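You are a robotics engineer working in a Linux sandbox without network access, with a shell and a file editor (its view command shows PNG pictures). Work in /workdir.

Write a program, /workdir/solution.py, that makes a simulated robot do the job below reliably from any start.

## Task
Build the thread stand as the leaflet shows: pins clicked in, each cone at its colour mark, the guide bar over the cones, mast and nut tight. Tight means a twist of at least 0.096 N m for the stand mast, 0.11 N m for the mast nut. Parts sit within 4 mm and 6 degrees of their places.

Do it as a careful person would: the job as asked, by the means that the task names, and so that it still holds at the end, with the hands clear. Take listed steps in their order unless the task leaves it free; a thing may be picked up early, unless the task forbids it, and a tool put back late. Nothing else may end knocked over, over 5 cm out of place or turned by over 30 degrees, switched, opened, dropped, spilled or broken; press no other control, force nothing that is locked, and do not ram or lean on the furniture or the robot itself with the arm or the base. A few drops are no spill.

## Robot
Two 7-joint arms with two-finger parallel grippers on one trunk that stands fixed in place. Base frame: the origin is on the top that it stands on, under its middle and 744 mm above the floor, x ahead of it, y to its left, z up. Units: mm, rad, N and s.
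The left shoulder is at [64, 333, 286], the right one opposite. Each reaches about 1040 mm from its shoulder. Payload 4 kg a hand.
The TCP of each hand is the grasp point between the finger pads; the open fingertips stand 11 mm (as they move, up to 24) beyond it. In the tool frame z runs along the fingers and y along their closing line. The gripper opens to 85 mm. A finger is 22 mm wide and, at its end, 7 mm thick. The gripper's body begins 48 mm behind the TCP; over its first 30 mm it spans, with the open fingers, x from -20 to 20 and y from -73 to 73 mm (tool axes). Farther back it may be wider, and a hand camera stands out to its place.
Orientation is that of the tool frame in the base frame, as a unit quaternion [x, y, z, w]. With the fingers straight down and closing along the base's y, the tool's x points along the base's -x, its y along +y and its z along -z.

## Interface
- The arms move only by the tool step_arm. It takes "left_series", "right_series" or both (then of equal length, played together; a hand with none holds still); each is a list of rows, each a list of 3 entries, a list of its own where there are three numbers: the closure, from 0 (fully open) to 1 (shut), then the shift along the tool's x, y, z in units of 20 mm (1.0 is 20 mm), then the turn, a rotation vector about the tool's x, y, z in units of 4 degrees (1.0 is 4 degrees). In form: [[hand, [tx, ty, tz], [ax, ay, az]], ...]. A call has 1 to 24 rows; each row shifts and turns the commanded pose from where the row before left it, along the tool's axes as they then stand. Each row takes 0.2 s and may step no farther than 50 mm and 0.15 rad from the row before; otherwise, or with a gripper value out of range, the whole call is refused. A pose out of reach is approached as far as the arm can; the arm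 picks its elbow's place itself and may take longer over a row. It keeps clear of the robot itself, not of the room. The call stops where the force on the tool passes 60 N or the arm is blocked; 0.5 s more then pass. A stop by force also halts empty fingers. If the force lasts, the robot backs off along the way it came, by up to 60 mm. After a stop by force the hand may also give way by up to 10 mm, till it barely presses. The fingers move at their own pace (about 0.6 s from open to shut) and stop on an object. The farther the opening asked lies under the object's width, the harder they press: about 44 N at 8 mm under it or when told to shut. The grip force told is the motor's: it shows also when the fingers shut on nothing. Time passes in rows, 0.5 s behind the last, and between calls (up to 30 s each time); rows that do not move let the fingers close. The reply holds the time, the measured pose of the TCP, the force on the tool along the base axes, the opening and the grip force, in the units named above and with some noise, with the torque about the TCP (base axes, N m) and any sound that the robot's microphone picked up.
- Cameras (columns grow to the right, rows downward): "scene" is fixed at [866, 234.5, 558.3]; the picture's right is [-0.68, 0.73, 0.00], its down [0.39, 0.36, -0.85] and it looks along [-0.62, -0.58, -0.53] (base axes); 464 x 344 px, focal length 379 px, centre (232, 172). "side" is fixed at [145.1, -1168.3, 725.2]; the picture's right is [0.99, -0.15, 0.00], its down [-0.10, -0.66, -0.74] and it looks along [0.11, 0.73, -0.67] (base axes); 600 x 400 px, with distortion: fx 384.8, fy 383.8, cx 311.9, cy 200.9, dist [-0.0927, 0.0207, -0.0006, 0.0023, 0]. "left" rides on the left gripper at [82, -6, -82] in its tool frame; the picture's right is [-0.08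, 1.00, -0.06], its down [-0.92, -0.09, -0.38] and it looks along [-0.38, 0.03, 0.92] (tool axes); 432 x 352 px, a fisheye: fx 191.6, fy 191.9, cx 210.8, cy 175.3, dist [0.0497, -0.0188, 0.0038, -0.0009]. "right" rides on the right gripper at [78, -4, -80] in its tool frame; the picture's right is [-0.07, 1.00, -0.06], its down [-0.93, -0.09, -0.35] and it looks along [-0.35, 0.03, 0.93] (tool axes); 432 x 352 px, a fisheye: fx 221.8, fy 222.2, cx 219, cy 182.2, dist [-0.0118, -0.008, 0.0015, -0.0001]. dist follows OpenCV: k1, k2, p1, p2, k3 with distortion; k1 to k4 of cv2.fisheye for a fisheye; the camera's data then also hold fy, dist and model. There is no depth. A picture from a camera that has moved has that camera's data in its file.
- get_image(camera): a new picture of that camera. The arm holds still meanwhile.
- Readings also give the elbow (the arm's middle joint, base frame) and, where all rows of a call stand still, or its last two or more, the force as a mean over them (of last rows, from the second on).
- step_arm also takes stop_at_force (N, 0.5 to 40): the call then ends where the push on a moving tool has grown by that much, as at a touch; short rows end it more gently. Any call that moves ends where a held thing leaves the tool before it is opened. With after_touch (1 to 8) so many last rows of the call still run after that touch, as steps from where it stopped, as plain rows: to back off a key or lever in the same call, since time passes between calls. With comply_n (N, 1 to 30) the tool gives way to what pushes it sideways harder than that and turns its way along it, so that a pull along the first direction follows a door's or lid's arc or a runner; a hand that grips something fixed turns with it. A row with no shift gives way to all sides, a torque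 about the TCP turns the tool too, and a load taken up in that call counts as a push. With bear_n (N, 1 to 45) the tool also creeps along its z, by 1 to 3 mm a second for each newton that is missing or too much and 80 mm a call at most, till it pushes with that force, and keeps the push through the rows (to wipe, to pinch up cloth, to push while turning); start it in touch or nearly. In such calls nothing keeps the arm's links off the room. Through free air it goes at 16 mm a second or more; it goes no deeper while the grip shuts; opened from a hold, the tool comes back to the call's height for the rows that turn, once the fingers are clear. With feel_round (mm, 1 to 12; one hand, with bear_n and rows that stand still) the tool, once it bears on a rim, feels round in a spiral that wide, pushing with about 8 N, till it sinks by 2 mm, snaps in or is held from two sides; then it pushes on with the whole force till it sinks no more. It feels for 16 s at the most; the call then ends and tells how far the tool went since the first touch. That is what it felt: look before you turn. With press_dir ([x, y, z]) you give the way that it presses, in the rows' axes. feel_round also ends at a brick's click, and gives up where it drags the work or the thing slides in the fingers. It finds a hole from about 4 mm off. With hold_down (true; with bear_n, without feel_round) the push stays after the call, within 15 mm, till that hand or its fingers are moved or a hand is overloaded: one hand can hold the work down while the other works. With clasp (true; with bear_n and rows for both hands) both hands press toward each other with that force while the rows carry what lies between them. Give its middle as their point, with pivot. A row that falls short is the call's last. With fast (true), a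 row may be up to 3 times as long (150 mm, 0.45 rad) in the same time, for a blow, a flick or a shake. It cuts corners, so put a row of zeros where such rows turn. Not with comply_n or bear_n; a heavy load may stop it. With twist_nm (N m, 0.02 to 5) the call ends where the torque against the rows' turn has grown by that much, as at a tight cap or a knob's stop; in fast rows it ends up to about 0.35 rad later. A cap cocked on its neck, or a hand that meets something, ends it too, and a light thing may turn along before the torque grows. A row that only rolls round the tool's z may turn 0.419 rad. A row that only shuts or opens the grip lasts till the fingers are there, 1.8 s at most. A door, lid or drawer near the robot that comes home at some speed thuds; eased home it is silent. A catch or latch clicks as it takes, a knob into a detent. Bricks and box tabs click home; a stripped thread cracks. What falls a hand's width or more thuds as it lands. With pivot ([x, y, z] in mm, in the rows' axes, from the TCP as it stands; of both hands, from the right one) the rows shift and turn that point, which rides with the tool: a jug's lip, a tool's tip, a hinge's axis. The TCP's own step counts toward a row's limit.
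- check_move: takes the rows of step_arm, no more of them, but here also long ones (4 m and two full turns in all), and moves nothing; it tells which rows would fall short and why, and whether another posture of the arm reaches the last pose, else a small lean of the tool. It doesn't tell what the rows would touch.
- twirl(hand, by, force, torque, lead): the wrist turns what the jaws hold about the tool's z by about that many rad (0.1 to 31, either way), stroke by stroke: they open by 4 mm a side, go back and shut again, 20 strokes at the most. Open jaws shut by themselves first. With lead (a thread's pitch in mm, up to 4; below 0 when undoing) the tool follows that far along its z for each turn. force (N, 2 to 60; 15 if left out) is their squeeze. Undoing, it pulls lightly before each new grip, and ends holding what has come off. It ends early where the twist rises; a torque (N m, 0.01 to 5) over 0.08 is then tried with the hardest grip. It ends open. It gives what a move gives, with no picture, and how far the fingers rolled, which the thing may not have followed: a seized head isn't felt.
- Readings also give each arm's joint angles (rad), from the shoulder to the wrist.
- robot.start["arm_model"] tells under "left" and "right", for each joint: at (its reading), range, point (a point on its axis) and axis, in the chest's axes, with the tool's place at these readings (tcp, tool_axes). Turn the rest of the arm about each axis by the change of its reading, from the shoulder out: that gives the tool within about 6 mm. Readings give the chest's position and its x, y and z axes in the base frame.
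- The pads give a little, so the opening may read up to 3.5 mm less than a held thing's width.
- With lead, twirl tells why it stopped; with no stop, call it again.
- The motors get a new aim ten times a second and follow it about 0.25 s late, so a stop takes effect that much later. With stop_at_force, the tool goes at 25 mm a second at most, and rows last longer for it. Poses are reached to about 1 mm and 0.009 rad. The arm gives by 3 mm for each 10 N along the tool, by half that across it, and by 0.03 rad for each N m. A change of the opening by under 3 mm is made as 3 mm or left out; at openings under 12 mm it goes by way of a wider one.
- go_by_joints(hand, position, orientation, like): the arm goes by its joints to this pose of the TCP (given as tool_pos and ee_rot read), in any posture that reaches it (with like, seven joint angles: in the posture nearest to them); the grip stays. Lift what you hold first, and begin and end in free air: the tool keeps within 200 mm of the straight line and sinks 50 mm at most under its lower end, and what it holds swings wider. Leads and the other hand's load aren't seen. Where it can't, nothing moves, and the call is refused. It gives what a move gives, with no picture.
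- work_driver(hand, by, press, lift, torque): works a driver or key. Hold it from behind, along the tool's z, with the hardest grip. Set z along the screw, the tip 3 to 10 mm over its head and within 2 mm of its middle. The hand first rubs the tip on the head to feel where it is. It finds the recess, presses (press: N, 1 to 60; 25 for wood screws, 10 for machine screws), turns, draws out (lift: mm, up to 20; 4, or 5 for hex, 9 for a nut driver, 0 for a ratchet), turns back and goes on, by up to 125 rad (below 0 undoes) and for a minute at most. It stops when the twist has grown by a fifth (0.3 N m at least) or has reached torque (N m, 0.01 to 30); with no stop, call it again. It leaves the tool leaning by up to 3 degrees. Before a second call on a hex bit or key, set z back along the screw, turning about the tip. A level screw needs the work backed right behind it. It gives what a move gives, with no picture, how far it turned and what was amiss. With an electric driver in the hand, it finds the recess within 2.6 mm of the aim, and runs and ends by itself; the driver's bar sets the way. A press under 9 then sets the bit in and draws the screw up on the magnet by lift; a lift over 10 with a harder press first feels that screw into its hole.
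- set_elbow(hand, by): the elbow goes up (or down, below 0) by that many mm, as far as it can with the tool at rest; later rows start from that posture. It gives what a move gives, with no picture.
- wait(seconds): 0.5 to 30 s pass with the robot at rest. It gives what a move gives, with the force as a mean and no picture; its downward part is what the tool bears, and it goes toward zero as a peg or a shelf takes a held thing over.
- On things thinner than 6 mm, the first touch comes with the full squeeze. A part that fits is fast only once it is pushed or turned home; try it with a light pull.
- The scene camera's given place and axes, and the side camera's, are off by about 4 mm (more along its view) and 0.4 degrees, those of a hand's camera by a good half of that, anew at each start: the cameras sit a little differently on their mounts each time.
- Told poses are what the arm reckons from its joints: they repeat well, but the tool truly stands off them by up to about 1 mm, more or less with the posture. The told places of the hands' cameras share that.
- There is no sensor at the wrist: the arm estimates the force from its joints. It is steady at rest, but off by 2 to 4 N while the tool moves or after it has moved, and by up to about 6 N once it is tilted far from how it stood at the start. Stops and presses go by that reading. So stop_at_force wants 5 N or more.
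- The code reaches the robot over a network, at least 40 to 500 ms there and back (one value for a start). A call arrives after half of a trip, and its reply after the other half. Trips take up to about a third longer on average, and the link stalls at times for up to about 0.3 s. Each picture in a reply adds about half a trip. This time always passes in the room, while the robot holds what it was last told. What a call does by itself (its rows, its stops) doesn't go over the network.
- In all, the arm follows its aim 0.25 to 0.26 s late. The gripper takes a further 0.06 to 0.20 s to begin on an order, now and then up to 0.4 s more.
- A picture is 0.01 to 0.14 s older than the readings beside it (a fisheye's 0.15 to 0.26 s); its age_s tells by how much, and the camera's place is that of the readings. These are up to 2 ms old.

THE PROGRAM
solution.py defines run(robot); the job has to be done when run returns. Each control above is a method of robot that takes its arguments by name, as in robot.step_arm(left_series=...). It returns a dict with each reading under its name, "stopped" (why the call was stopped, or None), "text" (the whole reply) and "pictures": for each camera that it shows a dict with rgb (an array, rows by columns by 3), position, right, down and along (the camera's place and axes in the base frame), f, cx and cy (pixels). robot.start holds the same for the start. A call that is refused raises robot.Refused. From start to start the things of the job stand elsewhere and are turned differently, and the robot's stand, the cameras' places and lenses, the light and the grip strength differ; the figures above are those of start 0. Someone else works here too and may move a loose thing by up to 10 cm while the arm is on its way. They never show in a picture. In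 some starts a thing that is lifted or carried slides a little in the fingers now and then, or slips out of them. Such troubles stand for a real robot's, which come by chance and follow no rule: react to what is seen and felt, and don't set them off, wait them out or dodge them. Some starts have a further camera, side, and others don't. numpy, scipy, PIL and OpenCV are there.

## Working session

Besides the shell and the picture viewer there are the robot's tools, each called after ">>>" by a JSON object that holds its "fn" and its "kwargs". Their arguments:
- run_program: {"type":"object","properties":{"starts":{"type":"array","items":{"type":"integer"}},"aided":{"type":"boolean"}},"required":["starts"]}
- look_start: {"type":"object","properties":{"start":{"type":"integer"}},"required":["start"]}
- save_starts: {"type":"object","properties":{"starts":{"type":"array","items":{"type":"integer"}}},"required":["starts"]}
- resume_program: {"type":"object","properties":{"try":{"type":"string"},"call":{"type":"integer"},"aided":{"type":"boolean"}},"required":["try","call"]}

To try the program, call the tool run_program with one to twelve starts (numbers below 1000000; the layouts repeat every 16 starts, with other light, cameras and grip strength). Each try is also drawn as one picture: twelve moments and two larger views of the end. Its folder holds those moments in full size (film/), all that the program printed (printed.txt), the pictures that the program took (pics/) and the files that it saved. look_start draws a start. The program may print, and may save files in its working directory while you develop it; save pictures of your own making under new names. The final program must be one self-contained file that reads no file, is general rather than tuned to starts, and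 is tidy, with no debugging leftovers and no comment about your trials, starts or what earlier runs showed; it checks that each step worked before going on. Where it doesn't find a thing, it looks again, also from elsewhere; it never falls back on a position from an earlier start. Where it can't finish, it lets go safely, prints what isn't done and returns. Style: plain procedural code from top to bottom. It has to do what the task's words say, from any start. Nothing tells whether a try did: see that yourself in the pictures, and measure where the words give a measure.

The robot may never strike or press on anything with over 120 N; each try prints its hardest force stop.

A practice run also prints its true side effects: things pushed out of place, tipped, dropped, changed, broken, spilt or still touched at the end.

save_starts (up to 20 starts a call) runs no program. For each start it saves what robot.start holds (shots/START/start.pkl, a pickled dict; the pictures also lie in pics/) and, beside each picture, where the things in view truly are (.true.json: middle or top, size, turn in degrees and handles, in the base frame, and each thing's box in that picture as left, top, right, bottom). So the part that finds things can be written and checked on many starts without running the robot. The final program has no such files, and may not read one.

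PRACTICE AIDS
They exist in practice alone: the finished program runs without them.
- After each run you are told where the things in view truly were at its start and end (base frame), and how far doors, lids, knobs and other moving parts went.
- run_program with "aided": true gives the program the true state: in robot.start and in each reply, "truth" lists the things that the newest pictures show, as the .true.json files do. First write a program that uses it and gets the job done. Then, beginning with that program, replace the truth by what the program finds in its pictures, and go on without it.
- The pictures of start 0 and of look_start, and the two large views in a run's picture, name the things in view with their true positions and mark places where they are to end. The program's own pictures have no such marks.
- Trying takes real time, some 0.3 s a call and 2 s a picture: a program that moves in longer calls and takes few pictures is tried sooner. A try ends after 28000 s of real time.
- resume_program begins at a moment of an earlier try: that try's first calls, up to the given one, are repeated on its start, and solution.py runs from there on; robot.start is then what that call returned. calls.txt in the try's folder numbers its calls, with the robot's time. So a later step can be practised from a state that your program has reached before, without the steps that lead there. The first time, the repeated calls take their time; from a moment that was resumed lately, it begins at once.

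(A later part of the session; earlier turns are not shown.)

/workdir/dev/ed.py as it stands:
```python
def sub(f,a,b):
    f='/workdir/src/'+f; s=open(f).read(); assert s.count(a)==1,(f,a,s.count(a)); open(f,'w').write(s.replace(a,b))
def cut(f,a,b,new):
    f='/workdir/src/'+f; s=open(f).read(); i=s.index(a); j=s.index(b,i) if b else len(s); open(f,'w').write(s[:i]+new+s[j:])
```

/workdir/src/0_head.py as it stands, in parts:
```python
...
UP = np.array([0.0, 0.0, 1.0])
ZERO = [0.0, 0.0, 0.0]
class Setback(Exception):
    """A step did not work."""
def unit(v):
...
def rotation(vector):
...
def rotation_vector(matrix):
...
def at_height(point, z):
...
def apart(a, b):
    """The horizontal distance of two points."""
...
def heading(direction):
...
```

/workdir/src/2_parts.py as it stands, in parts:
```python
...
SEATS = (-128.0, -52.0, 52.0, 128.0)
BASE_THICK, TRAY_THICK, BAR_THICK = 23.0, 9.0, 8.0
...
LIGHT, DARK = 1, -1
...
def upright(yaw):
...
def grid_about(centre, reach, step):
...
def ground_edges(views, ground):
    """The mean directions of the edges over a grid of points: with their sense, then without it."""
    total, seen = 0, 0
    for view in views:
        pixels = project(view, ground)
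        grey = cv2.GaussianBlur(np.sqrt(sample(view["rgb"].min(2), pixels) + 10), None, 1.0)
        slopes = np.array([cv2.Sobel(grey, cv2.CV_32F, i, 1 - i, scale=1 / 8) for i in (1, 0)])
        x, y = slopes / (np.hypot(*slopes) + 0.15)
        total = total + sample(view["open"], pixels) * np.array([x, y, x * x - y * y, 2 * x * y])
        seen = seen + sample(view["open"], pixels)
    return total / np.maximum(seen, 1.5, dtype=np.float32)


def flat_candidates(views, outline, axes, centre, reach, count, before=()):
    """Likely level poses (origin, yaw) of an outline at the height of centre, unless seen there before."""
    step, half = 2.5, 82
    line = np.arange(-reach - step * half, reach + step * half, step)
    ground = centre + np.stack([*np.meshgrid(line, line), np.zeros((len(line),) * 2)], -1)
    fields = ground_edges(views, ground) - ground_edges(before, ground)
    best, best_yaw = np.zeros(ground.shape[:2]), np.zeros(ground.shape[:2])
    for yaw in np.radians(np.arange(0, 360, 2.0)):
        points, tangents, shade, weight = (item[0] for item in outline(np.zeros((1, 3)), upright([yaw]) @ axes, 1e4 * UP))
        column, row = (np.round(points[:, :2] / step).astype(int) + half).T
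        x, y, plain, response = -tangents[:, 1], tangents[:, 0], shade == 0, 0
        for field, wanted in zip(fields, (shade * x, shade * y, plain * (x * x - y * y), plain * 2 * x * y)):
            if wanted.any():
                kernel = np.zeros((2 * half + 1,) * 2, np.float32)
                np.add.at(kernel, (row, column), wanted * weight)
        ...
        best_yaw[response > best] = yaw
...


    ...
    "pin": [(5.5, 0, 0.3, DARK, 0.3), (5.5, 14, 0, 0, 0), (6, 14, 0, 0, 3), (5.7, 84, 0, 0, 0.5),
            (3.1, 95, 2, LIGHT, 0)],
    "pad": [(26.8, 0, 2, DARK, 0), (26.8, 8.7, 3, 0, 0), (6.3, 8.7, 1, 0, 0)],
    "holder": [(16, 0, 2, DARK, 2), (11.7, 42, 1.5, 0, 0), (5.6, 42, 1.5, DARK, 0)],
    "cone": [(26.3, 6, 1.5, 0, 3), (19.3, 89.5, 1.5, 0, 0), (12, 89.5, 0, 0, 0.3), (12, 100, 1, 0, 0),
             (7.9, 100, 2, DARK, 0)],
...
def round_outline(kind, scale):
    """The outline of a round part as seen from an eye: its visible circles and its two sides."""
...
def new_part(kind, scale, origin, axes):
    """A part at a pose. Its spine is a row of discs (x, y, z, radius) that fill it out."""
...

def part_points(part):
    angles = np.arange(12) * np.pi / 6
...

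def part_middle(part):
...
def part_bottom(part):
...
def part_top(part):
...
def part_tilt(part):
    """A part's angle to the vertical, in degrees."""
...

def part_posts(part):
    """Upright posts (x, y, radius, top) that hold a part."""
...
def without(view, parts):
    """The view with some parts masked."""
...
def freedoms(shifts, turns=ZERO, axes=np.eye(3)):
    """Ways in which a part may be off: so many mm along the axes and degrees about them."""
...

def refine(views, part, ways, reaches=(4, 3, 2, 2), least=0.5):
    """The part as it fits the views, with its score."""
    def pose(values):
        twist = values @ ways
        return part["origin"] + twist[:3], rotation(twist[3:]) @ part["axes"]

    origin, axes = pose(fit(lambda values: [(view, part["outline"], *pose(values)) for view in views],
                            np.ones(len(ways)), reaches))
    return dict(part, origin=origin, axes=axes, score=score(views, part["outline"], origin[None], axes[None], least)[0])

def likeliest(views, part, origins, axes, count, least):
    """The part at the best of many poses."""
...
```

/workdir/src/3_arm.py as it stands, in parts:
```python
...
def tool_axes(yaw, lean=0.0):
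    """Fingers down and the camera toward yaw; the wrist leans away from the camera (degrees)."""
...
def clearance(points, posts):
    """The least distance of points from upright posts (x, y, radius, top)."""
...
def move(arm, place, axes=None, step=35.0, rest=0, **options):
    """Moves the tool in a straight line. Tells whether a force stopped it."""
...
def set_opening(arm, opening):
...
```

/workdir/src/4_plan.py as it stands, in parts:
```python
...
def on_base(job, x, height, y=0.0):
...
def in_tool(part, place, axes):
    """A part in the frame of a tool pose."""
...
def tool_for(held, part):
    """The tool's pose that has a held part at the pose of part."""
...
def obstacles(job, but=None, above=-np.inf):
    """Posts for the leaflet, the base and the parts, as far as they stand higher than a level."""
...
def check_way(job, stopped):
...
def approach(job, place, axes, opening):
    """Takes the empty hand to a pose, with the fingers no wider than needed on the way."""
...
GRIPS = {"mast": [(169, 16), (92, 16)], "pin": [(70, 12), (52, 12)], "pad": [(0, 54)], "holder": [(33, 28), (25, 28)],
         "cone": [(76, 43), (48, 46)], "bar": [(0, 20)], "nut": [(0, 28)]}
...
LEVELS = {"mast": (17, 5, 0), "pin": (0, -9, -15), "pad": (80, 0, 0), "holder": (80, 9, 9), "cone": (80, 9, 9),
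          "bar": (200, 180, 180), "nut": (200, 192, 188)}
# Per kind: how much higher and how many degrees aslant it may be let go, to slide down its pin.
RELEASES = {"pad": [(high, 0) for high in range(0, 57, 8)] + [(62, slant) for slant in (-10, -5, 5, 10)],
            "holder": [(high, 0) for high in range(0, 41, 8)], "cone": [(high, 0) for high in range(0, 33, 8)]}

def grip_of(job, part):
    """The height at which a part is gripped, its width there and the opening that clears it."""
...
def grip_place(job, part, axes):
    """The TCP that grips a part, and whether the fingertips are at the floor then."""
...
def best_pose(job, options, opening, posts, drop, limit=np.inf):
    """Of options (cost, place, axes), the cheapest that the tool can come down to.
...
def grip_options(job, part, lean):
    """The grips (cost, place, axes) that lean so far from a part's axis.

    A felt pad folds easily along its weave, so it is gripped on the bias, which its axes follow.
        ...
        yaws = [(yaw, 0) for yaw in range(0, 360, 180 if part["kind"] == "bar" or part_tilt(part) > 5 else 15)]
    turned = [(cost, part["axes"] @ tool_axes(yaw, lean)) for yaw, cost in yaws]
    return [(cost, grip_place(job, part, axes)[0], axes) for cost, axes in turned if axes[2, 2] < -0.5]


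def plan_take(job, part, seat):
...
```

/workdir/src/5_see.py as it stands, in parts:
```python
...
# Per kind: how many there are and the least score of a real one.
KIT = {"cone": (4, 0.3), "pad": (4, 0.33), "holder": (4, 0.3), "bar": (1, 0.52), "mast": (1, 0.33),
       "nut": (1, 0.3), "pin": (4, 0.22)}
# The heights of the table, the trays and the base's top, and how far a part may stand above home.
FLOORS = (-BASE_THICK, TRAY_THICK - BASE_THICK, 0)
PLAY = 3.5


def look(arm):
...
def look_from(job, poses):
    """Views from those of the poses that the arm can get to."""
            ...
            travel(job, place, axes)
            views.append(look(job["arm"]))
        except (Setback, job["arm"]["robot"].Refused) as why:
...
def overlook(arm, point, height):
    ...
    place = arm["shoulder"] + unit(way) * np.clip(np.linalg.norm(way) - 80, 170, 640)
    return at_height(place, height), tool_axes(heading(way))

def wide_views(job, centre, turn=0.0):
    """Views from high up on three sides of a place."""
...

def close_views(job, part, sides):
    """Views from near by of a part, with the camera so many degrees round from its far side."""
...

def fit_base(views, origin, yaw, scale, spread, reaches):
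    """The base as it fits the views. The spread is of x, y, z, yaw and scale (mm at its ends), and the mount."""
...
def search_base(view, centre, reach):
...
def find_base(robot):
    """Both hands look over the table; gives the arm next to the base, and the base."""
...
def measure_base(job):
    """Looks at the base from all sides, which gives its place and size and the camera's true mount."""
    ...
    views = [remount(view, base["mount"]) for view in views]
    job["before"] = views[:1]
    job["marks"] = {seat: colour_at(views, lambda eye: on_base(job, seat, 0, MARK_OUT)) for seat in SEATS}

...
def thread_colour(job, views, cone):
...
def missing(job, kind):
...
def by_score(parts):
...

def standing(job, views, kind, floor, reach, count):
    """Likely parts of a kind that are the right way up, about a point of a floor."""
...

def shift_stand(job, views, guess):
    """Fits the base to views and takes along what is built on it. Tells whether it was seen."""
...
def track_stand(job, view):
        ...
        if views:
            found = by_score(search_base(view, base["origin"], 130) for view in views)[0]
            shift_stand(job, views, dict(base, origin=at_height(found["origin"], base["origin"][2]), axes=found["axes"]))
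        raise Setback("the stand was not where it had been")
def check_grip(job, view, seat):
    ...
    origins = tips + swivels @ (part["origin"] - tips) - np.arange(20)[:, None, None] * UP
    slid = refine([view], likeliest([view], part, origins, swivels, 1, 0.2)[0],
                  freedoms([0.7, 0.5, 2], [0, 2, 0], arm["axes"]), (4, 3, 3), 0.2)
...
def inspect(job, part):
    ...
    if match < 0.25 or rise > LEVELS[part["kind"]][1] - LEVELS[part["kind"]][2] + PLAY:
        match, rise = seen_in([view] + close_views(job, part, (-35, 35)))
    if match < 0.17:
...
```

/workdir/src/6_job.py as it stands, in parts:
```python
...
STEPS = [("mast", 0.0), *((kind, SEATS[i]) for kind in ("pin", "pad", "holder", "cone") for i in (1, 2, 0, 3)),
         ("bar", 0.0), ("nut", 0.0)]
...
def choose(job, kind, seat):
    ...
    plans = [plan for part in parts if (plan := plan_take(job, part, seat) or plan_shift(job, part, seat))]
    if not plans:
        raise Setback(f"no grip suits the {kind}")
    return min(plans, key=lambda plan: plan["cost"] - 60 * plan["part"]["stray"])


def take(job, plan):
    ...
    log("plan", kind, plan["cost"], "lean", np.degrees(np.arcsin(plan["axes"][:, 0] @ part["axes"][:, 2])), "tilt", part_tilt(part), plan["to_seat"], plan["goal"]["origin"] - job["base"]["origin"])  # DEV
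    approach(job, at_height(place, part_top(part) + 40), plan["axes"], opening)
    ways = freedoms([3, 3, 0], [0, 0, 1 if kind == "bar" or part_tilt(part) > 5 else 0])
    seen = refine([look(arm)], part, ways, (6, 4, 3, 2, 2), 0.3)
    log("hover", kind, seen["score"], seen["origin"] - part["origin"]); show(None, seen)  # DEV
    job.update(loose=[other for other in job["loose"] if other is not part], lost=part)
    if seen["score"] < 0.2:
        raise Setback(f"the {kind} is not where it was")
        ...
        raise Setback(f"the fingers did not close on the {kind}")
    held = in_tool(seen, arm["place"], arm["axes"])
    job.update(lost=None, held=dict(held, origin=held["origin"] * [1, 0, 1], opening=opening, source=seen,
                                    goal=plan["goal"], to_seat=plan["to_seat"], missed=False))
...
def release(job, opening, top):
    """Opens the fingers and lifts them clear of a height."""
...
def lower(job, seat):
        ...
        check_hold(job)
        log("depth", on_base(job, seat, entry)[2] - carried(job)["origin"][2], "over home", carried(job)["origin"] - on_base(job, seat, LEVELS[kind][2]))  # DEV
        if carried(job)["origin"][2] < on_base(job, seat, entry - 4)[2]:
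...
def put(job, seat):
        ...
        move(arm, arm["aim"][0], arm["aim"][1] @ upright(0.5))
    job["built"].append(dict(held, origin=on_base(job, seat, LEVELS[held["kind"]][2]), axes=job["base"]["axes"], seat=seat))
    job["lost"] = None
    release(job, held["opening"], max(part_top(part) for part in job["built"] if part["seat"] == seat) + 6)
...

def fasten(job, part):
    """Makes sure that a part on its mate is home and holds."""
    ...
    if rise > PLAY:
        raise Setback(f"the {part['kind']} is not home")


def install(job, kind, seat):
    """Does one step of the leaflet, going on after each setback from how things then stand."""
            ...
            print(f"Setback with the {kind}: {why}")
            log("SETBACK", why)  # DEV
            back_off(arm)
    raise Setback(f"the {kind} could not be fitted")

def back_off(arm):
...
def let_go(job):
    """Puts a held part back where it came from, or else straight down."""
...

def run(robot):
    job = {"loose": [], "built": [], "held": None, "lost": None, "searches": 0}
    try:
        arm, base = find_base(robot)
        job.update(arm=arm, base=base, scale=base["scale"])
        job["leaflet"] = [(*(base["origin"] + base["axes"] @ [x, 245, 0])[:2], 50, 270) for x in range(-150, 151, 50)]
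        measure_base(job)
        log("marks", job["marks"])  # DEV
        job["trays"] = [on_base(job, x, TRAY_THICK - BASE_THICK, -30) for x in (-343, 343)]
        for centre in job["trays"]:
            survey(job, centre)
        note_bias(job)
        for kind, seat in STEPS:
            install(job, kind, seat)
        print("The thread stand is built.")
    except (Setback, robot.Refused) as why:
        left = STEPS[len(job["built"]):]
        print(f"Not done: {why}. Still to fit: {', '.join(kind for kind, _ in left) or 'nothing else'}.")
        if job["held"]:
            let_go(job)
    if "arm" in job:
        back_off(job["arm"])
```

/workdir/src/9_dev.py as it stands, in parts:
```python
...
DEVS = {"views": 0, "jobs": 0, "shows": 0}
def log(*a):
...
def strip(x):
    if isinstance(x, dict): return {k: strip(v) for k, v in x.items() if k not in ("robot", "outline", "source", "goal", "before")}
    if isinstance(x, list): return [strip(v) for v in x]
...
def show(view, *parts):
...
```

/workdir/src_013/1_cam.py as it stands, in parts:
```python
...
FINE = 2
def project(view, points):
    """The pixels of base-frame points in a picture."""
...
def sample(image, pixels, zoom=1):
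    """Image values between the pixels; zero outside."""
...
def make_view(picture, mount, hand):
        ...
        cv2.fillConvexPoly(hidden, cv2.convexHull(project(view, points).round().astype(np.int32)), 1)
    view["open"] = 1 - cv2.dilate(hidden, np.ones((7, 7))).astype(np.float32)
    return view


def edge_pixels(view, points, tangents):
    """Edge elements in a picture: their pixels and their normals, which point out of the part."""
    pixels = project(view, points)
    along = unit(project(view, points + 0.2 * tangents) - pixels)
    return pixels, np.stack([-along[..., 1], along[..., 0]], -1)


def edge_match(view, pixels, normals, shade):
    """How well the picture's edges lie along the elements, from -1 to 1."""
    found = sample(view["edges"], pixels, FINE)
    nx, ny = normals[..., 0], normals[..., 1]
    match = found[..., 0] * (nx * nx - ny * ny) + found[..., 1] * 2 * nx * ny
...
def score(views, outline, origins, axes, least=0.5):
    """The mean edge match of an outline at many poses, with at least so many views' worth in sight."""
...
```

```bash
cd /workdir; git status 2>/dev/null | head -2; ls -la src; cat dev/S.py | head -50; cat dev/p3.py; tail -3 runs/016_start{32,35,42}/log.txt | cut -c1-100; ls -la --time-style=full-iso runs/016_start{32,35,42,33,41,34}/log.txt
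```

```text
total 92
drwxr-xr-x 2 agent agent  4096 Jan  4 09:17 .
drwxr-xr-x 9 agent agent  4096 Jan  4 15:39 ..
-rw-r--r-- 1 agent agent  1066 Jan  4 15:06 0_head.py
-rw-r--r-- 1 agent agent  7160 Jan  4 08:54 1_cam.py
-rw-r--r-- 1 agent agent 10728 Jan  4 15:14 2_parts.py
-rw-r--r-- 1 agent agent  8896 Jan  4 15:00 3_arm.py
-rw-r--r-- 1 agent agent 11641 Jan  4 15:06 4_plan.py
-rw-r--r-- 1 agent agent 17392 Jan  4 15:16 5_see.py
-rw-r--r-- 1 agent agent 11510 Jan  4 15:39 6_job.py
-rw-r--r-- 1 agent agent  2241 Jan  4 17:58 9_dev.py
import glob,pickle,json
for _f in sorted(glob.glob('/workdir/src/[0-9]*.py')): exec(compile(open(_f).read(),_f,'exec'))
from ld import *
def log(*a): pass
class Fake:
    def __init__(s,n): s.start=pickle.load(open(f'/workdir/shots/{n%16}/start.pkl','rb'))
def truth(n):
    T={}
    for f in glob.glob(f'/workdir/shots/{n}/pics/*.true.json'):
        for t in json.load(open(f))['things']: T[(t['name'],tuple(t['centre']))]=t
    return list(T.values())
def views008(n,mount=np.zeros(6)):
    st=Fake(n).start; out=[]
    for f in sorted(glob.glob(f'/workdir/runs/008_start{n}/pics/*.png'))[4:]:
        h=f.split('_')[-1][:-4]; p=load(f); p0=st['pictures'][h]
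        A=lambda p:np.stack([p[k] for k in ('right','down','along')],1)
        R0=Rotation.from_quat(st[h+'_ee_rot']).as_matrix()
        hand=[(b@R0.T+st[h+'_tool_pos']-p0['position'])@A(p0)@A(p).T+p['position'] for b in finger_boxes(85)]
        out.append(make_view(p,mount,hand))
    return out
def draw(view,items,z=2,im=None):
    if im is None: im=cv2.resize((view['rgb']*(0.6+0.4*view['open'][...,None])).astype(np.uint8),None,fx=z,fy=z,interpolation=cv2.INTER_CUBIC)
    for o,org,ax in items:
        P,T,sh,w=(i[0] for i in o(org[None],ax[None],view['position']))
        for q in (project(view,P[w>0])+.5)*z-.5: cv2.circle(im,tuple(np.round(q*8).astype(int)),6,(255,0,255),-1,cv2.LINE_AA,3)
    return im
from R import *
import time
def test(name,idx,kind,x,y,before=(2,9,10,11,12,13,14)):
    r=Run(name.replace('/','_start'));j=r.job(idx[-1])
    j['before']=[remount(r.view(i),j['arm']['mount']) for i in before]
    known=[p for p in j['loose']+j['built']]
    views=[without(r.view(i),known) for i in idx];t=time.time()
    g=fallen(j,views,kind,on_base(j,x,0,y))
    print(name,idx,kind,'%.0fs'%(time.time()-t),[(round(p['score'],2),((part_middle(p)-j['base']['origin'])@j['base']['axes']).round(),round(part_tilt(p)),round(heading(p['axes'][:,2]))) for p in g[:4]],flush=True)
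    return draw(views[0],[(p['outline'],p['origin'],p['axes']) for p in g[:1]],2)
if __name__=='__main__':
  for b in ((2,9,10,11,12,13,14),range(2,15)):
    ims=[test('013/2',[33,34],k,150,-60,b) for k in ('pin','mast','cone')]+[test('013/2',[29,30,31],k,-250,-60,b) for k in ('pin','mast')]
-rw-r--r-- 1 agent agent  84514 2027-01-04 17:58:03.559195051 +0000 runs/016_start32/log.txt
-rw-r--r-- 1 agent agent 243049 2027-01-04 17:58:03.563778877 +0000 runs/016_start33/log.txt
-rw-r--r-- 1 agent agent 105221 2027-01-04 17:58:03.574496537 +0000 runs/016_start34/log.txt
-rw-r--r-- 1 agent agent  80364 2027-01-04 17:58:03.580399793 +0000 runs/016_start35/log.txt
-rw-r--r-- 1 agent agent  91693 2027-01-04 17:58:03.614496538 +0000 runs/016_start41/log.txt
-rw-r--r-- 1 agent agent  79988 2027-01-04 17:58:03.620644199 +0000 runs/016_start42/log.txttail: option used in invalid context -- 3
```

```bash
cd /workdir; for s in 32 34 35 38 39 40 41 42; do echo "$s $(sed -n '/===== bar/,$p' runs/016_start$s/log.txt | grep '^placed\|^stand\|^plan\|^depth' | sed 's/  */ /g; s/ high.*//; s/ tilt.*//; s/over home//' | tr '\n' '|' | cut -c1-560)"; sed -n '/===== nut/,$p' runs/016_start$s/log.txt | grep -o "rolled: [0-9.]* strokes: [0-9]*" | awk '{printf "%s/%s ", $2,$4}'; echo; done
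```

```text
32 plan bar 4.36 lean 0.0|stand 0.71 [-0.4 0.03 0. ] -0.11|depth 18.79  [-0.6 -0.11 0.43]|stand 0.71 [-0.07 -0.02 0. ] -0.0|placed 0.67 [-0.58 -0.16 -0.09] [0. 0. 0.17]|plan nut 0.02 lean 0.0|stand 0.71 [0.48 0.28 0. ] 0.1|depth 0.01  [ 0.76 -0.2 11.52]|depth 4.1  [-0.36 -1.1 7.43]|stand 0.73 [0.09 0.01 0. ] -0.09|placed 0.75 [-0.56 0.3 6.94] [0. 0. 0.]|stand 0.72 [-0.1 -0.08 0. ] 0.02|placed 0.44 [-0.27 0.24 1.35] [0. 0. 0.]|
5.201/3 5.201/3 5.201/3 5.201/3 5.201/3 5.201/3 5.201/3 3.002/3 
34 plan bar 4.27 lean 0.0|stand 0.68 [-0.62 0.08 0. ] -0.19|depth 18.66  [-0.66 -0.14 0.61]|stand 0.67 [-0.22 -0.24 0. ] 0.06|placed 0.56 [-0.5 -0.1 -0.46] [ 0. 0. -0.01]|plan nut 0.1 lean 0.0|plan nut 0.1 lean 0.0|plan nut 0.1 lean 0.0|stand 0.67 [0.63 0.58 0. ] 0.12|depth 5.17  [-0.57 -0.05 6.39]|stand 0.71 [ 0.26 -0.06 0. ] -0.05|placed 0.65 [-0.57 0.34 7.28] [0. 0. 0.]|stand 0.71 [-0.21 0.08 0. ] 0.03|placed 0.52 [-0.2 0.1 1.25] [0. 0. 0.]|
5.201/3 5.201/3 5.201/3 5.201/3 5.201/3 5.201/3 5.201/3 5.201/3 1.239/3 
35 plan bar 4.59 lean -0.0|stand 0.79 [-0.15 0.39 0. ] -0.09|depth 18.9  [-0.24 0.59 0.09]|stand 0.73 [-0.34 -0.01 0. ] 0.04|placed 0.63 [0.39 0.19 0.48] [0. 0. 0.17]|plan nut 0.01 lean 0.0|stand 0.7 [ 0.16 -0.14 0. ] 0.05|depth 6.33  [-0.47 -0.2 5.06]|stand 0.73 [-0.1 0.2 0. ] -0.08|placed 0.55 [-0.43 0.13 5.63] [0. 0. 0.]|stand 0.69 [-0.21 -0.2 0. ] 0.04|placed 0.46 [-0.09 -0.27 0.67] [0. 0. 0.]|
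5.201/2 5.201/3 5.201/2 5.201/2 5.201/2 5.201/2 0.559/2 
38 plan bar 4.63 lean 0.0|stand 0.82 [ 0.22 -0.1 0. ] -0.12|depth 18.43  [ 0.04 -0.4 0.32]|stand 0.72 [-0.12 -0.25 0. ] 0.01|placed 0.57 [ 0.33 -0.41 0.48] [0. 0. 0.18]|plan nut 0.03 lean 0.0|plan nut 0.03 lean 0.0|stand 0.68 [-0.13 0.35 0. ] 0.11|depth 5.24  [-0.18 -0.32 6.01]|stand 0.69 [-0.27 -0.07 0. ] -0.01|placed 0.56 [-0.36 0.09 5.83] [0. 0. 0.]|stand 0.69 [ 0.14 -0.03 0. ] 0.04|placed 0.47 [-0.48 -0.1 0.98] [0. 0. 0.]|
5.201/3 5.201/3 5.201/3 5.201/3 5.201/3 5.201/3 1.222/3 
39 plan bar 4.85 lean 0.0|stand 0.79 [-0.71 0.12 0. ] -0.15|depth 17.77  [-0.17 0.01 1.33]|stand 0.72 [ 0. -0.13 0. ] 0.06|placed 0.57 [-0.37 0.17 -0.02] [0. 0. 0.43]|plan nut 16.01 lean -8.0|stand 0.68 [0.42 0.07 0. ] 0.04|depth 4.88  [-0.34 -0.15 6.58]|stand 0.68 [-0.01 0.12 0. ] -0.05|placed 0.63 [-0.45 -0.14 7.12] [0. 0. 0.]|stand 0.72 [0.05 0.19 0. ] 0.08|placed 0.47 [-0.07 -0.35 1.11] [0. 0. 0.]|
5.201/2 5.201/2 5.201/2 5.201/2 5.201/2 5.201/2 5.201/2 5.201/2 0.733/2 
40 plan bar 3.53 lean 0.0|stand 0.71 [-0.24 0.13 0. ] -0.1|depth 19.9  [-0.13 0.3 -0.24]|stand 0.73 [0.06 0.21 0. ] -0.02|placed 0.64 [-0.07 0.08 -0.17] [0. 0. 0.26]|plan nut 16.02 lean -8.0|stand 0.7 [0.23 0.03 0. ] 0.09|depth 6.04  [-0.49 -0.28 5.76]|stand 0.69 [-0.09 0.14 0. ] -0.01|placed 0.67 [-0.62 -0.06 5.66] [0. 0. 0.]|stand 0.68 [-0.16 -0.2 0. ] 0.01|placed 0.48 [-0.28 -0.17 0.81] [0. 0. 0.]|
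5.201/3 5.201/3 5.201/3 5.201/3 5.201/3 5.201/3 4.067/4 
41 plan bar 1.91 lean -0.0|stand 0.74 [0.01 0.46 0. ] 0.02|depth 18.35  [0.38 0.02 0.25]|stand 0.75 [ 0.01 -0.24 0. ] -0.04|placed 0.61 [ 0.41 0.07 -0.04] [0. 0. 0.1]|plan nut 32.0 lean -16.0|stand 0.75 [-0.06 -0.14 0. ] 0.04|depth 5.46  [-0.77 0.57 5.7 ]|stand 0.77 [0.06 0.38 0. ] 0.0|placed 0.6 [-0.2 0.35 6.91] [0. 0. 0.]|stand 0.67 [ 0.02 -0.42 0. ] 0.11|placed 0.47 [-0.46 0. 0.92] [0. 0. 0.]|
5.201/2 5.201/2 5.201/2 5.201/2 5.201/2 5.201/2 5.201/2 5.201/2 0.367/2 
42 plan bar 2.17 lean -0.0|stand 0.8 [0.17 0.76 0. ] -0.08|depth 18.58  [ 0.06 -0.08 -0.01]|stand 0.74 [-0.18 -0.43 0. ] -0.05|placed 0.63 [-0.05 0.12 -0.5 ] [0. 0. 0.06]|plan nut 16.01 lean -8.0|stand 0.75 [-0.08 0.08 0. ] 0.04|depth 6.6  [-0.47 0.39 4.54]|stand 0.76 [ 0.04 -0.03 0. ] -0.03|placed 0.59 [-0.21 0.03 4.61] [0. 0. 0.]|stand 0.62 [-0.19 -0.25 0. ] 0.15|placed 0.47 [-0.29 -0.25 0.17] [0. 0. 0.]|
5.201/3 5.201/3 5.201/3 5.201/3 5.201/3 5.201/3 0.192/2 
```

```bash
cd /workdir && cp -r src src_016 && cd dev && python - <<'E'
from ed import *
# ---- pictures
sub('1_cam.py','''    view["open"] = 1 - cv2.dilate(hidden, np.ones((7, 7))).astype(np.float32)
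    return view
''','''    view["open"] = 1 - cv2.dilate(hidden, np.ones((7, 7))).astype(np.float32)
    view["new"] = np.ones_like(view["open"])
    return view


def changes(view, old, points):
    """The view with only the edges that are new since an old one, taken of some points from the same pose."""
    shift = cv2.estimateAffine2D(project(old, points), project(view, points))[0]
    now, then = (cv2.GaussianBlur(np.sqrt(item["rgb"] + 10), None, 0.8) for item in (view, old))
    then = cv2.warpAffine(then, shift, now.shape[1::-1], borderMode=cv2.BORDER_REPLICATE)
    then *= np.median((now / then)[view["open"] > 0], 0)
    change = np.maximum(now - cv2.dilate(then, None), cv2.erode(then, None) - now).max(2)
    new = cv2.dilate(np.clip(change / 0.3 - 0.7, 0, 1), np.ones((7, 7)))
    return dict(view, new=new, edges=view["edges"] * cv2.resize(new, None, fx=FINE, fy=FINE)[..., None])
''')
sub('2_parts.py','''        total = total + sample(view["open"], pixels) * np.array''','''        total = total + sample(view["open"] * view["new"], pixels) * np.array''')
sub('2_parts.py','''count, before=()):
    """Likely level poses (origin, yaw) of an outline at the height of centre, unless seen there before."""''','''count):
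    """Likely level poses (origin, yaw) of an outline at the height of centre."""''')
sub('2_parts.py',''' - ground_edges(before, ground)''','')
sub('2_parts.py','''            (3.1, 95, 2, LIGHT, 0)],
''','''            (3.1, 95, 2, LIGHT, 0)],
    "bare pin": [(5.5, 0, 1.5, DARK, 1), (5.5, 14, 1, 0, 0), (6, 14, 0, 0, 3), (5.7, 84, 0, 0, 0.7),
                 (3.1, 95, 0.7, 0, 0)],
''')
sub('2_parts.py','''def part_points(part):''','''def bare_part(kind, scale, origin, axes):
    """A part that is out of its hole, so that a pin shows its dark foot."""
    part = new_part(kind, scale, origin, axes)
    return dict(part, outline=round_outline("bare pin", scale)) if kind == "pin" else part


def part_points(part):''')
sub('2_parts.py','''def part_posts(part):''','''def part_turned(part, turn):
    """A part turned about its middle."""
    middle = part_middle(part)
    return dict(part, origin=middle + turn @ (part["origin"] - middle), axes=turn @ part["axes"])


def part_score(views, part, least):
    return score(views, part["outline"], part["origin"][None], part["axes"][None], least)[0]


def part_posts(part):''')
sub('2_parts.py','''    return dict(part, origin=origin, axes=axes, score=score(views, part["outline"], origin[None], axes[None], least)[0])''','''    part = dict(part, origin=origin, axes=axes)
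    return dict(part, score=part_score(views, part, least))''')
sub('2_parts.py','''    def pose(values):
        twist = values @ ways
        return part["origin"] + twist[:3], rotation(twist[3:]) @ part["axes"]
''','''    def pose(values):
        twist = values @ ways
        return guess["origin"] + twist[:3], rotation(twist[3:]) @ guess["axes"]
''')
sub('2_parts.py','''def refine(views, part, ways, reaches=(4, 3, 2, 2), least=0.5):
    """The part as it fits the views, with its score."""''','''def refine(views, guess, ways, reaches=(4, 3, 2, 2), least=0.5):
    """A part as it fits the views, with its score."""''')
sub('2_parts.py','''[(view, part["outline"], *pose(values)) for view in views]''','''[(view, guess["outline"], *pose(values)) for view in views]''')
sub('2_parts.py','''    part = dict(part, origin=origin, axes=axes)
''','''    part = dict(guess, origin=origin, axes=axes)
''')
# ---- seeing
sub('5_see.py','''KIT = {"cone": (4, 0.3), "pad": (4, 0.33), "holder": (4, 0.3), "bar": (1, 0.52), "mast": (1, 0.33),
       "nut": (1, 0.3), "pin": (4, 0.22)}''','''KIT = {"cone": (4, 0.3), "pad": (4, 0.35), "holder": (4, 0.33), "bar": (1, 0.48), "mast": (1, 0.33),
       "nut": (1, 0.38), "pin": (4, 0.28)}''')
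sub('5_see.py','''            views.append(look(job["arm"]))''','''            views.append(dict(look(job["arm"]), pose=(place, axes)))''')
sub('5_see.py','''    return at_height(place, height), tool_axes(heading(way))''','''    return at_height(place, height), tool_axes(heading(way), np.interp(np.linalg.norm(way), [270, 400], [0, 9]))''')
cut('5_see.py','def close_views(','def fit_base(','''def close_views(job, part, count):
    """Views of a part from near by, from sides that differ as far as the arm's reach allows."""
    arm, middle, poses = job["arm"], part_middle(part), []
    posts, far_side = np.vstack([obstacles(job), part_posts(part)]), heading(middle - arm["shoulder"])
    turned = [(abs(lean) / 5 + abs(yaw) / 50, tool_axes(far_side + yaw, lean))
              for yaw in range(-160, 181, 20) for lean in range(-48, 49, 16)]
    options = [(cost + back / 10, middle - axes @ [25, 0, part_top(part) - middle[2] + back], axes)
               for cost, axes in turned for back in (45, 80, 120, 180, 250)]

    def sight(place, axes):
        return unit(place + axes @ [80, 0, -80] - middle)

    for _ in range(count):
        cost, *pose = best_pose(job, options, arm["gap"], posts, 30)
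        if cost < np.inf:
            poses.append(pose)
            options = [(cost + 40 * np.exp(-8 * np.square(sight(*other) - sight(*pose)).sum()), *other)
                       for cost, *other in options]
    poses.sort(key=lambda pose: (heading(pose[1][:, 0]) - far_side + 170) % 360)
    return look_from(dict(job, loose=job["loose"] + [part]), poses)


''')
sub('5_see.py','''    job["before"] = views[:1]
''','')
cut('5_see.py','def standing(','def shift_stand(','''def forget(job, parts):
    job["loose"] = [part for part in job["loose"] if not any(part is other for other in parts)]


def standing(views, part, count):
    """Likely places of a part that is the right way up, round about and as high as its origin."""
    floor, least = part["origin"], 0.6 * len(views)
    if part["kind"] == "bar":
        return [refine(views, dict(part, origin=origin - BAR_THICK * UP, axes=upright(yaw)),
                       freedoms([5, 5, 4], [0, 2, 2], upright(yaw)), (6, 4, 3, 2, 2), least)
                for view in views[:2]
                for origin, yaw in flat_candidates([view], part["outline"], np.eye(3), floor + 14 * UP, ZONE, 3)]
    ways = freedoms([5, 5, 0.5], [0.6, 0.6, 0] if part["kind"] in ("pin", "mast") else ZERO)
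    return [refine(views, guess, ways, (3, 2, 2), least)
            for guess in likeliest(views, part, grid_about(floor, ZONE, 3.0), np.eye(3), count, least)]


def overlap(part, other):
    return clearance(part_posts(part)[:1, [0, 1, 3]] - 5 * UP, part_posts(other)) < 3


def survey(job):
    """Looks over the trays and the base between them, and notes the parts on the trays."""
    for x, y in ((-343, -30), (0, -60), (343, -30)):
        centre = on_base(job, x, FLOORS[1], y)
        views = wide_views(job, centre)
        if views:
            job["zones"].append({"centre": centre, "views": views, "is_tray": x != 0})
    for kind, (count, least) in KIT.items():
        found = [dict(part, colour=thread_colour(job, zone["views"], part), stray=False)
                 for zone in job["zones"] if zone["is_tray"]
                 for part in standing(zone["views"], new_part(kind, job["scale"], zone["centre"], np.eye(3)), count + 4)]
        log("detect", kind, np.array([part["score"] for part in by_score(found)[:count + 3]]))  # DEV
        for part in by_score(found):
            if missing(job, kind) and part["score"] > least and not any(overlap(part, other) for other in job["loose"]):
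                job["loose"].append(part)
    log("loose", [(part["kind"], part["origin"]) for part in job["loose"]])  # DEV


def note_bias(job):
    """The pads lie with their weave along their rows; this sets their axes on the bias."""
    pads = [part for part in job["loose"] if part["kind"] == "pad"]
    rows = [job["base"]["axes"][:, 0]] + [a["origin"] - b["origin"] for a in pads for b in pads
                                          if 0 < apart(a["origin"], b["origin"]) < 100]
    job["bias"] = np.angle(np.exp(4j * np.radians([heading(row) for row in rows])).sum()) / 4 + np.pi / 4
    for pad in pads:
        pad["axes"] = upright(job["bias"])


def fallen(job, views, kind, centre):
    """Likely parts of a kind about a place: standing, lying or leaning in a hole."""
    part, least, guesses = bare_part(kind, job["scale"], centre, np.eye(3)), 0.6 * len(views), []
    on_side = rotation([0, np.radians(95 if kind in ("holder", "cone") else 90), 0])
    for level in FLOORS:
        floor = at_height(centre, on_base(job, 0, level)[2])
        guesses += standing(views, dict(part, origin=floor), 2)
        if len(GRIPS[kind]) > 1:
            foot = floor + part["spine"][:, 3].max() * UP
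            guesses += [dict(part, origin=origin, axes=upright(yaw) @ on_side)
                        for origin, yaw in flat_candidates(views, part["outline"], on_side, foot, ZONE + 60, 5)]
    if kind in ("pin", "mast"):
        leans = rotation(grid_about(np.zeros(3), 0.9, 0.02))
        for seat in SEATS if kind == "pin" else (0,):
            guesses += likeliest(views, part, on_base(job, seat, LEVELS[kind][1] + 4), leans, 1, least)
    return [refine(views, guess, freedoms([4, 4, 3], [3, 3, 3]), (4, 3, 2, 2), least) for guess in guesses]


def examine(job, guesses, views):
    """A part's exact pose in close views. Each guess is also tried tilted, and a lying one end for end."""
    guesses = guesses + [part_turned(guess, upright(np.pi)) for guess in guesses if part_tilt(guess) > 60]
    ways, least = freedoms([5, 5, 5], [6, 6, 6]), 0.5 * len(views)
    rough = by_score(refine(views, part_turned(guess, tilt), ways, (8, 6, 4), least)
                     for guess in guesses for tilt in rotation(grid_about(np.zeros(3), 0.5, 0.25)))
    found = []
    for guess in rough[:8]:
        along = guess["origin"] + np.arange(-20, 21)[:, None] * guess["axes"][:, 0 if guess["kind"] == "bar" else 2]
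        found.append(refine(views, likeliest(views, guess, along, guess["axes"], 1, least)[0], ways, (3, 2, 2), least))
    part = by_score(found)[0]
    log("examined", part["kind"], part["score"], part["origin"], part["axes"][:, 2], "bottom", part_bottom(part) - job["base"]["origin"][2], np.array([g["score"] * np.sign(g["axes"][:, 2] @ part["axes"][:, 2]) for g in found])); show(views[-1], part)  # DEV
    if part["kind"] == "bar":
        return part
    level = unit(np.cross(UP, part["axes"][:, 2]))
    tilt = np.radians(part_tilt(part)) * (part_tilt(part) > 6 or part["kind"] in ("pin", "mast"))
    yaw = job["bias"] if part["kind"] == "pad" else np.radians(heading(level) - 90)
    return dict(part, axes=rotation(tilt * level) @ upright(yaw))


def confirm(job, guesses, far_views):
    """Takes a close look at the likeliest two of some guesses of one kind, and notes what is real."""
    for _ in range(2):
        if not guesses or not missing(job, guesses[0]["kind"]):
            return
        here = [apart(part_middle(guess), part_middle(guesses[0])) < 30 for guess in guesses]
        views = [without(view, job["loose"] + job["built"]) for view in (close_views(job, guesses[0], 3) + far_views)[:4]]
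        part = examine(job, [guess for guess, near in zip(guesses, here) if near][:2], views)
        if part["score"] > KIT[part["kind"]][1]:
            job["loose"].append(dict(part, colour=thread_colour(job, views, part), stray=True))
        guesses = [guess for guess, near in zip(guesses, here) if not near]


def review(job, zone):
    """Looks over a zone as at first, and forgets the parts that have gone. Gives what has changed."""
    olds = sorted(zone["views"], key=lambda old: apart(old["pose"][0], job["arm"]["place"]))
    pairs = [(view, old) for old in olds for view in look_from(job, [old["pose"]])]
    views, olds = [view for view, _ in pairs], [old for _, old in pairs]
    forget(job, [part for part in job["loose"] if part_score(olds, part, 2) > max(0.25, 2.5 * part_score(views, part, 2))])
    return views, [changes(view, old, grid_about(zone["centre"], 160, 40)) for view, old in pairs]


def search(job, zone, turn):
    """Looks for the missing parts in a zone: by what has changed there or, with a turn, from new sides."""
    views, news = (wide_views(job, zone["centre"], turn), []) if turn else review(job, zone)
    for kind in KIT:
        if views and missing(job, kind):
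            whole, changed = ([without(view, job["loose"] + job["built"]) for view in some] for some in (views, news))
            guesses = [dict(guess, score=guess["score"] - 0.1)
                       for guess in standing(whole, new_part(kind, job["scale"], zone["centre"], np.eye(3)), 3)]
            guesses += fallen(job, changed, kind, zone["centre"]) if changed else []
            log("search", kind, zone["centre"], turn, [(round(g["score"], 2), g["origin"].round(), round(part_tilt(g))) for g in by_score(guesses)[:5]])  # DEV
            confirm(job, [guess for guess in by_score(guesses) if guess["score"] > 0.14], views)


def find_missing(job, kind):
    """Looks for the parts of a kind that are unaccounted for, beginning where one was last."""
    lost, job["lost"] = job["lost"], None
    if lost and kind == "pad":
        job["bias"] = np.radians(heading(lost["axes"][:, 0]) + 40 * lost["stray"])
    zones = sorted(job["zones"], key=lambda zone: apart(zone["centre"], (lost or job["base"])["origin"]))
    for turn in (0, 1 + job["setbacks"]):
        for zone in zones:
            if missing(job, kind):
                set_opening(job["arm"], 70)
                search(job, zone, turn)


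''')
sub('5_see.py','''PLAY = 3.5
''','''PLAY = 3.5
ZONE = 240
''')
sub('5_see.py','''search_base(view, base["origin"], 130) for view in views)[0]
            shift''','''search_base(view, base["origin"], ZONE) for view in views)[0]
            shift''')
sub('5_see.py','''likeliest([view], part, origins, swivels, 1, 0.2)''','''likeliest([view], part, origins, swivels @ part["axes"], 1, 0.2)''')
sub('5_see.py','''close_views(job, part, (-35, 35))''','''close_views(job, part, 2)''')
# ---- planning
sub('4_plan.py','''RELEASES = {"pad": [(high, 0) for high in range(0, 57, 8)] + [(62, slant) for slant in (-10, -5, 5, 10)],
''','''RELEASES = {"pad": [(73, slant) for slant in (0, -5, 5, -10, 10)],
''')
sub('4_plan.py','''    turned = [(cost, part["axes"] @ tool_axes(yaw, lean)) for yaw, cost in yaws]
    return [(cost, grip_place(job, part, axes)[0], axes) for cost, axes in turned if axes[2, 2] < -0.5]''','''    turned = [(cost, part["axes"] @ tool_axes(yaw, lean)) for yaw, cost in yaws]
    failed = [axes for origin, axes in job["failed"] if apart(origin, part["origin"]) < 8]
    return [(cost + sum(25 * np.exp(-np.square(axes - other).sum()) for other in failed), grip_place(job, part, axes)[0], axes)
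            for cost, axes in turned if axes[2, 2] < -0.5]''')
sub('4_plan.py','''    """The grips (cost, place, axes) that lean so far from a part's axis.
''','''    """The grips (cost, place, axes) that lean so far from a part's axis; those like a failed one cost more.
''')
# ---- job
sub('6_job.py','''    if not plans:
        raise''','''    if not plans:
        forget(job, parts)
        job["lost"] = parts[0]
        raise''')
sub('6_job.py','''    approach(job, at_height(place, part_top(part) + 40), plan["axes"], opening)
''','''    job["failed"].append((part["origin"], plan["axes"]))
    approach(job, at_height(place, part_top(part) + 40), plan["axes"], opening)
''')
sub('6_job.py','''    job.update(loose=[other for other in job["loose"] if other is not part], lost=part)
''','''    forget(job, [part])
    job["lost"] = part
''')
sub('6_job.py','''    held = in_tool(seen, arm["place"], arm["axes"])
''','''    job["failed"].pop()
    held = in_tool(seen, arm["place"], arm["axes"])
''')
sub('6_job.py','''    job["built"].append(dict(held, origin=on_base(job, seat, LEVELS[held["kind"]][2]), axes=job["base"]["axes"], seat=seat))
''','''    home = on_base(job, seat, LEVELS[held["kind"]][2])
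    job["built"].append(dict(new_part(held["kind"], job["scale"], home, job["base"]["axes"]), seat=seat, stray=True))
''')
sub('6_job.py','''def fasten(job, part):''','''def square_bar(job, bar):
    """Checks that the bar has not turned with the nut; if it has, the fingers pinch it back in line."""
    arm, (_, width, _) = job["arm"], grip_of(job, bar)
    options = [(abs(x) / 20 + 6 * (x * np.cos(np.radians(yaw)) > 0), on_base(job, x, LEVELS["bar"][2]) + 14 * UP,
                job["base"]["axes"] @ tool_axes(yaw, lean))
               for x in (-100, -70, 70, 100) for yaw in (0, 180) for lean in (0, -15, 15)]
    _, place, axes = best_pose(job, options, 85, obstacles(job, bar), 50)
    if place is None:
        raise Setback("the bar is out of reach")
    approach(job, place + 50 * UP, axes, 85)
    views, turns = [without(look(arm), job["built"][-1:])], upright(np.radians(np.arange(-60, 61)))
    seen = refine(views, likeliest(views, bar, bar["origin"], turns @ bar["axes"], 1, 0.3)[0],
                  freedoms([1, 1, 0], [0, 0, 2]), least=0.3)
    skew = np.degrees(rotation_vector(seen["axes"] @ bar["axes"].T)[2])
    log("skew", seen["score"], skew); show(views[-1], seen)  # DEV
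    if abs(skew) > 3:
        across = tool_for(in_tool(bar, place, axes), seen)
        check_way(job, move(arm, across[0] + 50 * UP, across[1]) or move(arm, across[0], stop_at_force=8))
        move(arm, place, axes, stop_at_force=8)
        set_opening(arm, width + 1)
        release(job, width + 14, part_top(bar) + 20)
        raise Setback("the bar had turned")


def fasten(job, part):''')
sub('6_job.py','''        raise Setback(f"the {part['kind']} is not home")
''','''        raise Setback(f"the {part['kind']} is not home")
    if part["kind"] == "nut":
        square_bar(job, job["built"][-2])
''')
sub('6_job.py','''            log("SETBACK", why)  # DEV
''','''            log("SETBACK", why)  # DEV
            job["setbacks"] += 1
''')
cut('6_job.py','def run(robot):',None,'''def run(robot):
    job = {"zones": [], "loose": [], "built": [], "failed": [], "held": None, "lost": None, "setbacks": 0}
    left = list(STEPS)
    try:
        arm, base = find_base(robot)
        job.update(arm=arm, base=base, scale=base["scale"])
        job["leaflet"] = [(*(base["origin"] + base["axes"] @ [x, 245, 0])[:2], 50, 270) for x in range(-150, 151, 50)]
        measure_base(job)
        log("marks", job["marks"]); DEVS["job"] = job  # DEV
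        survey(job)
        note_bias(job)
        while left:
            install(job, *left[0])
            left.pop(0)
        print("The thread stand is built.")
    except (Setback, robot.Refused) as why:
        print(f"Not done: {why}. Still to fit: {', '.join(kind for kind, _ in left)}.")
        if job["held"]:
            let_go(job)
    if "arm" in job:
        back_off(job["arm"])
''')
sub('9_dev.py','"goal", "before")','"goal", "views")')
E
grep -n "trays\|searches\|before" ../src/*.py | grep -v "^../src/1_cam" | cut -c1-160; sed -n '/^def install/,/^def back_off/p' ../src/6_job.py
```

```text
../src/4_plan.py:221:    """A grip to lay an awkward part down before the base, turned so that it suits its seat, or None."""
../src/5_see.py:8:# The heights of the table, the trays and the base's top, and how far a part may stand above home.
../src/5_see.py:173:    """Looks over the trays and the base between them, and notes the parts on the trays."""
../src/6_job.py:14:    """Plans the grip of the best loose part for a seat. Strays come first, as they may be in the way."""
def install(job, kind, seat):
    """Does one step of the leaflet, going on after each setback from how things then stand."""
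    arm, done = job["arm"], len(job["built"])
    for _ in range(9):
        log("=====", kind, seat, _); keep_job(job, kind, seat)  # DEV
        try:
            if len(job["built"]) == done and not job["held"]:
                find_missing(job, kind)
                take(job, choose(job, kind, seat))
            if job["held"] and not job["held"]["to_seat"]:
                set_down(job, job["held"]["goal"])
                continue
            if job["held"]:
                put(job, seat)
            fasten(job, job["built"][-1])
            return
        except (Setback, arm["robot"].Refused) as why:
            print(f"Setback with the {kind}: {why}")
            log("SETBACK", why)  # DEV
            job["setbacks"] += 1
            back_off(arm)
    raise Setback(f"the {kind} could not be fitted")


def back_off(arm):
```

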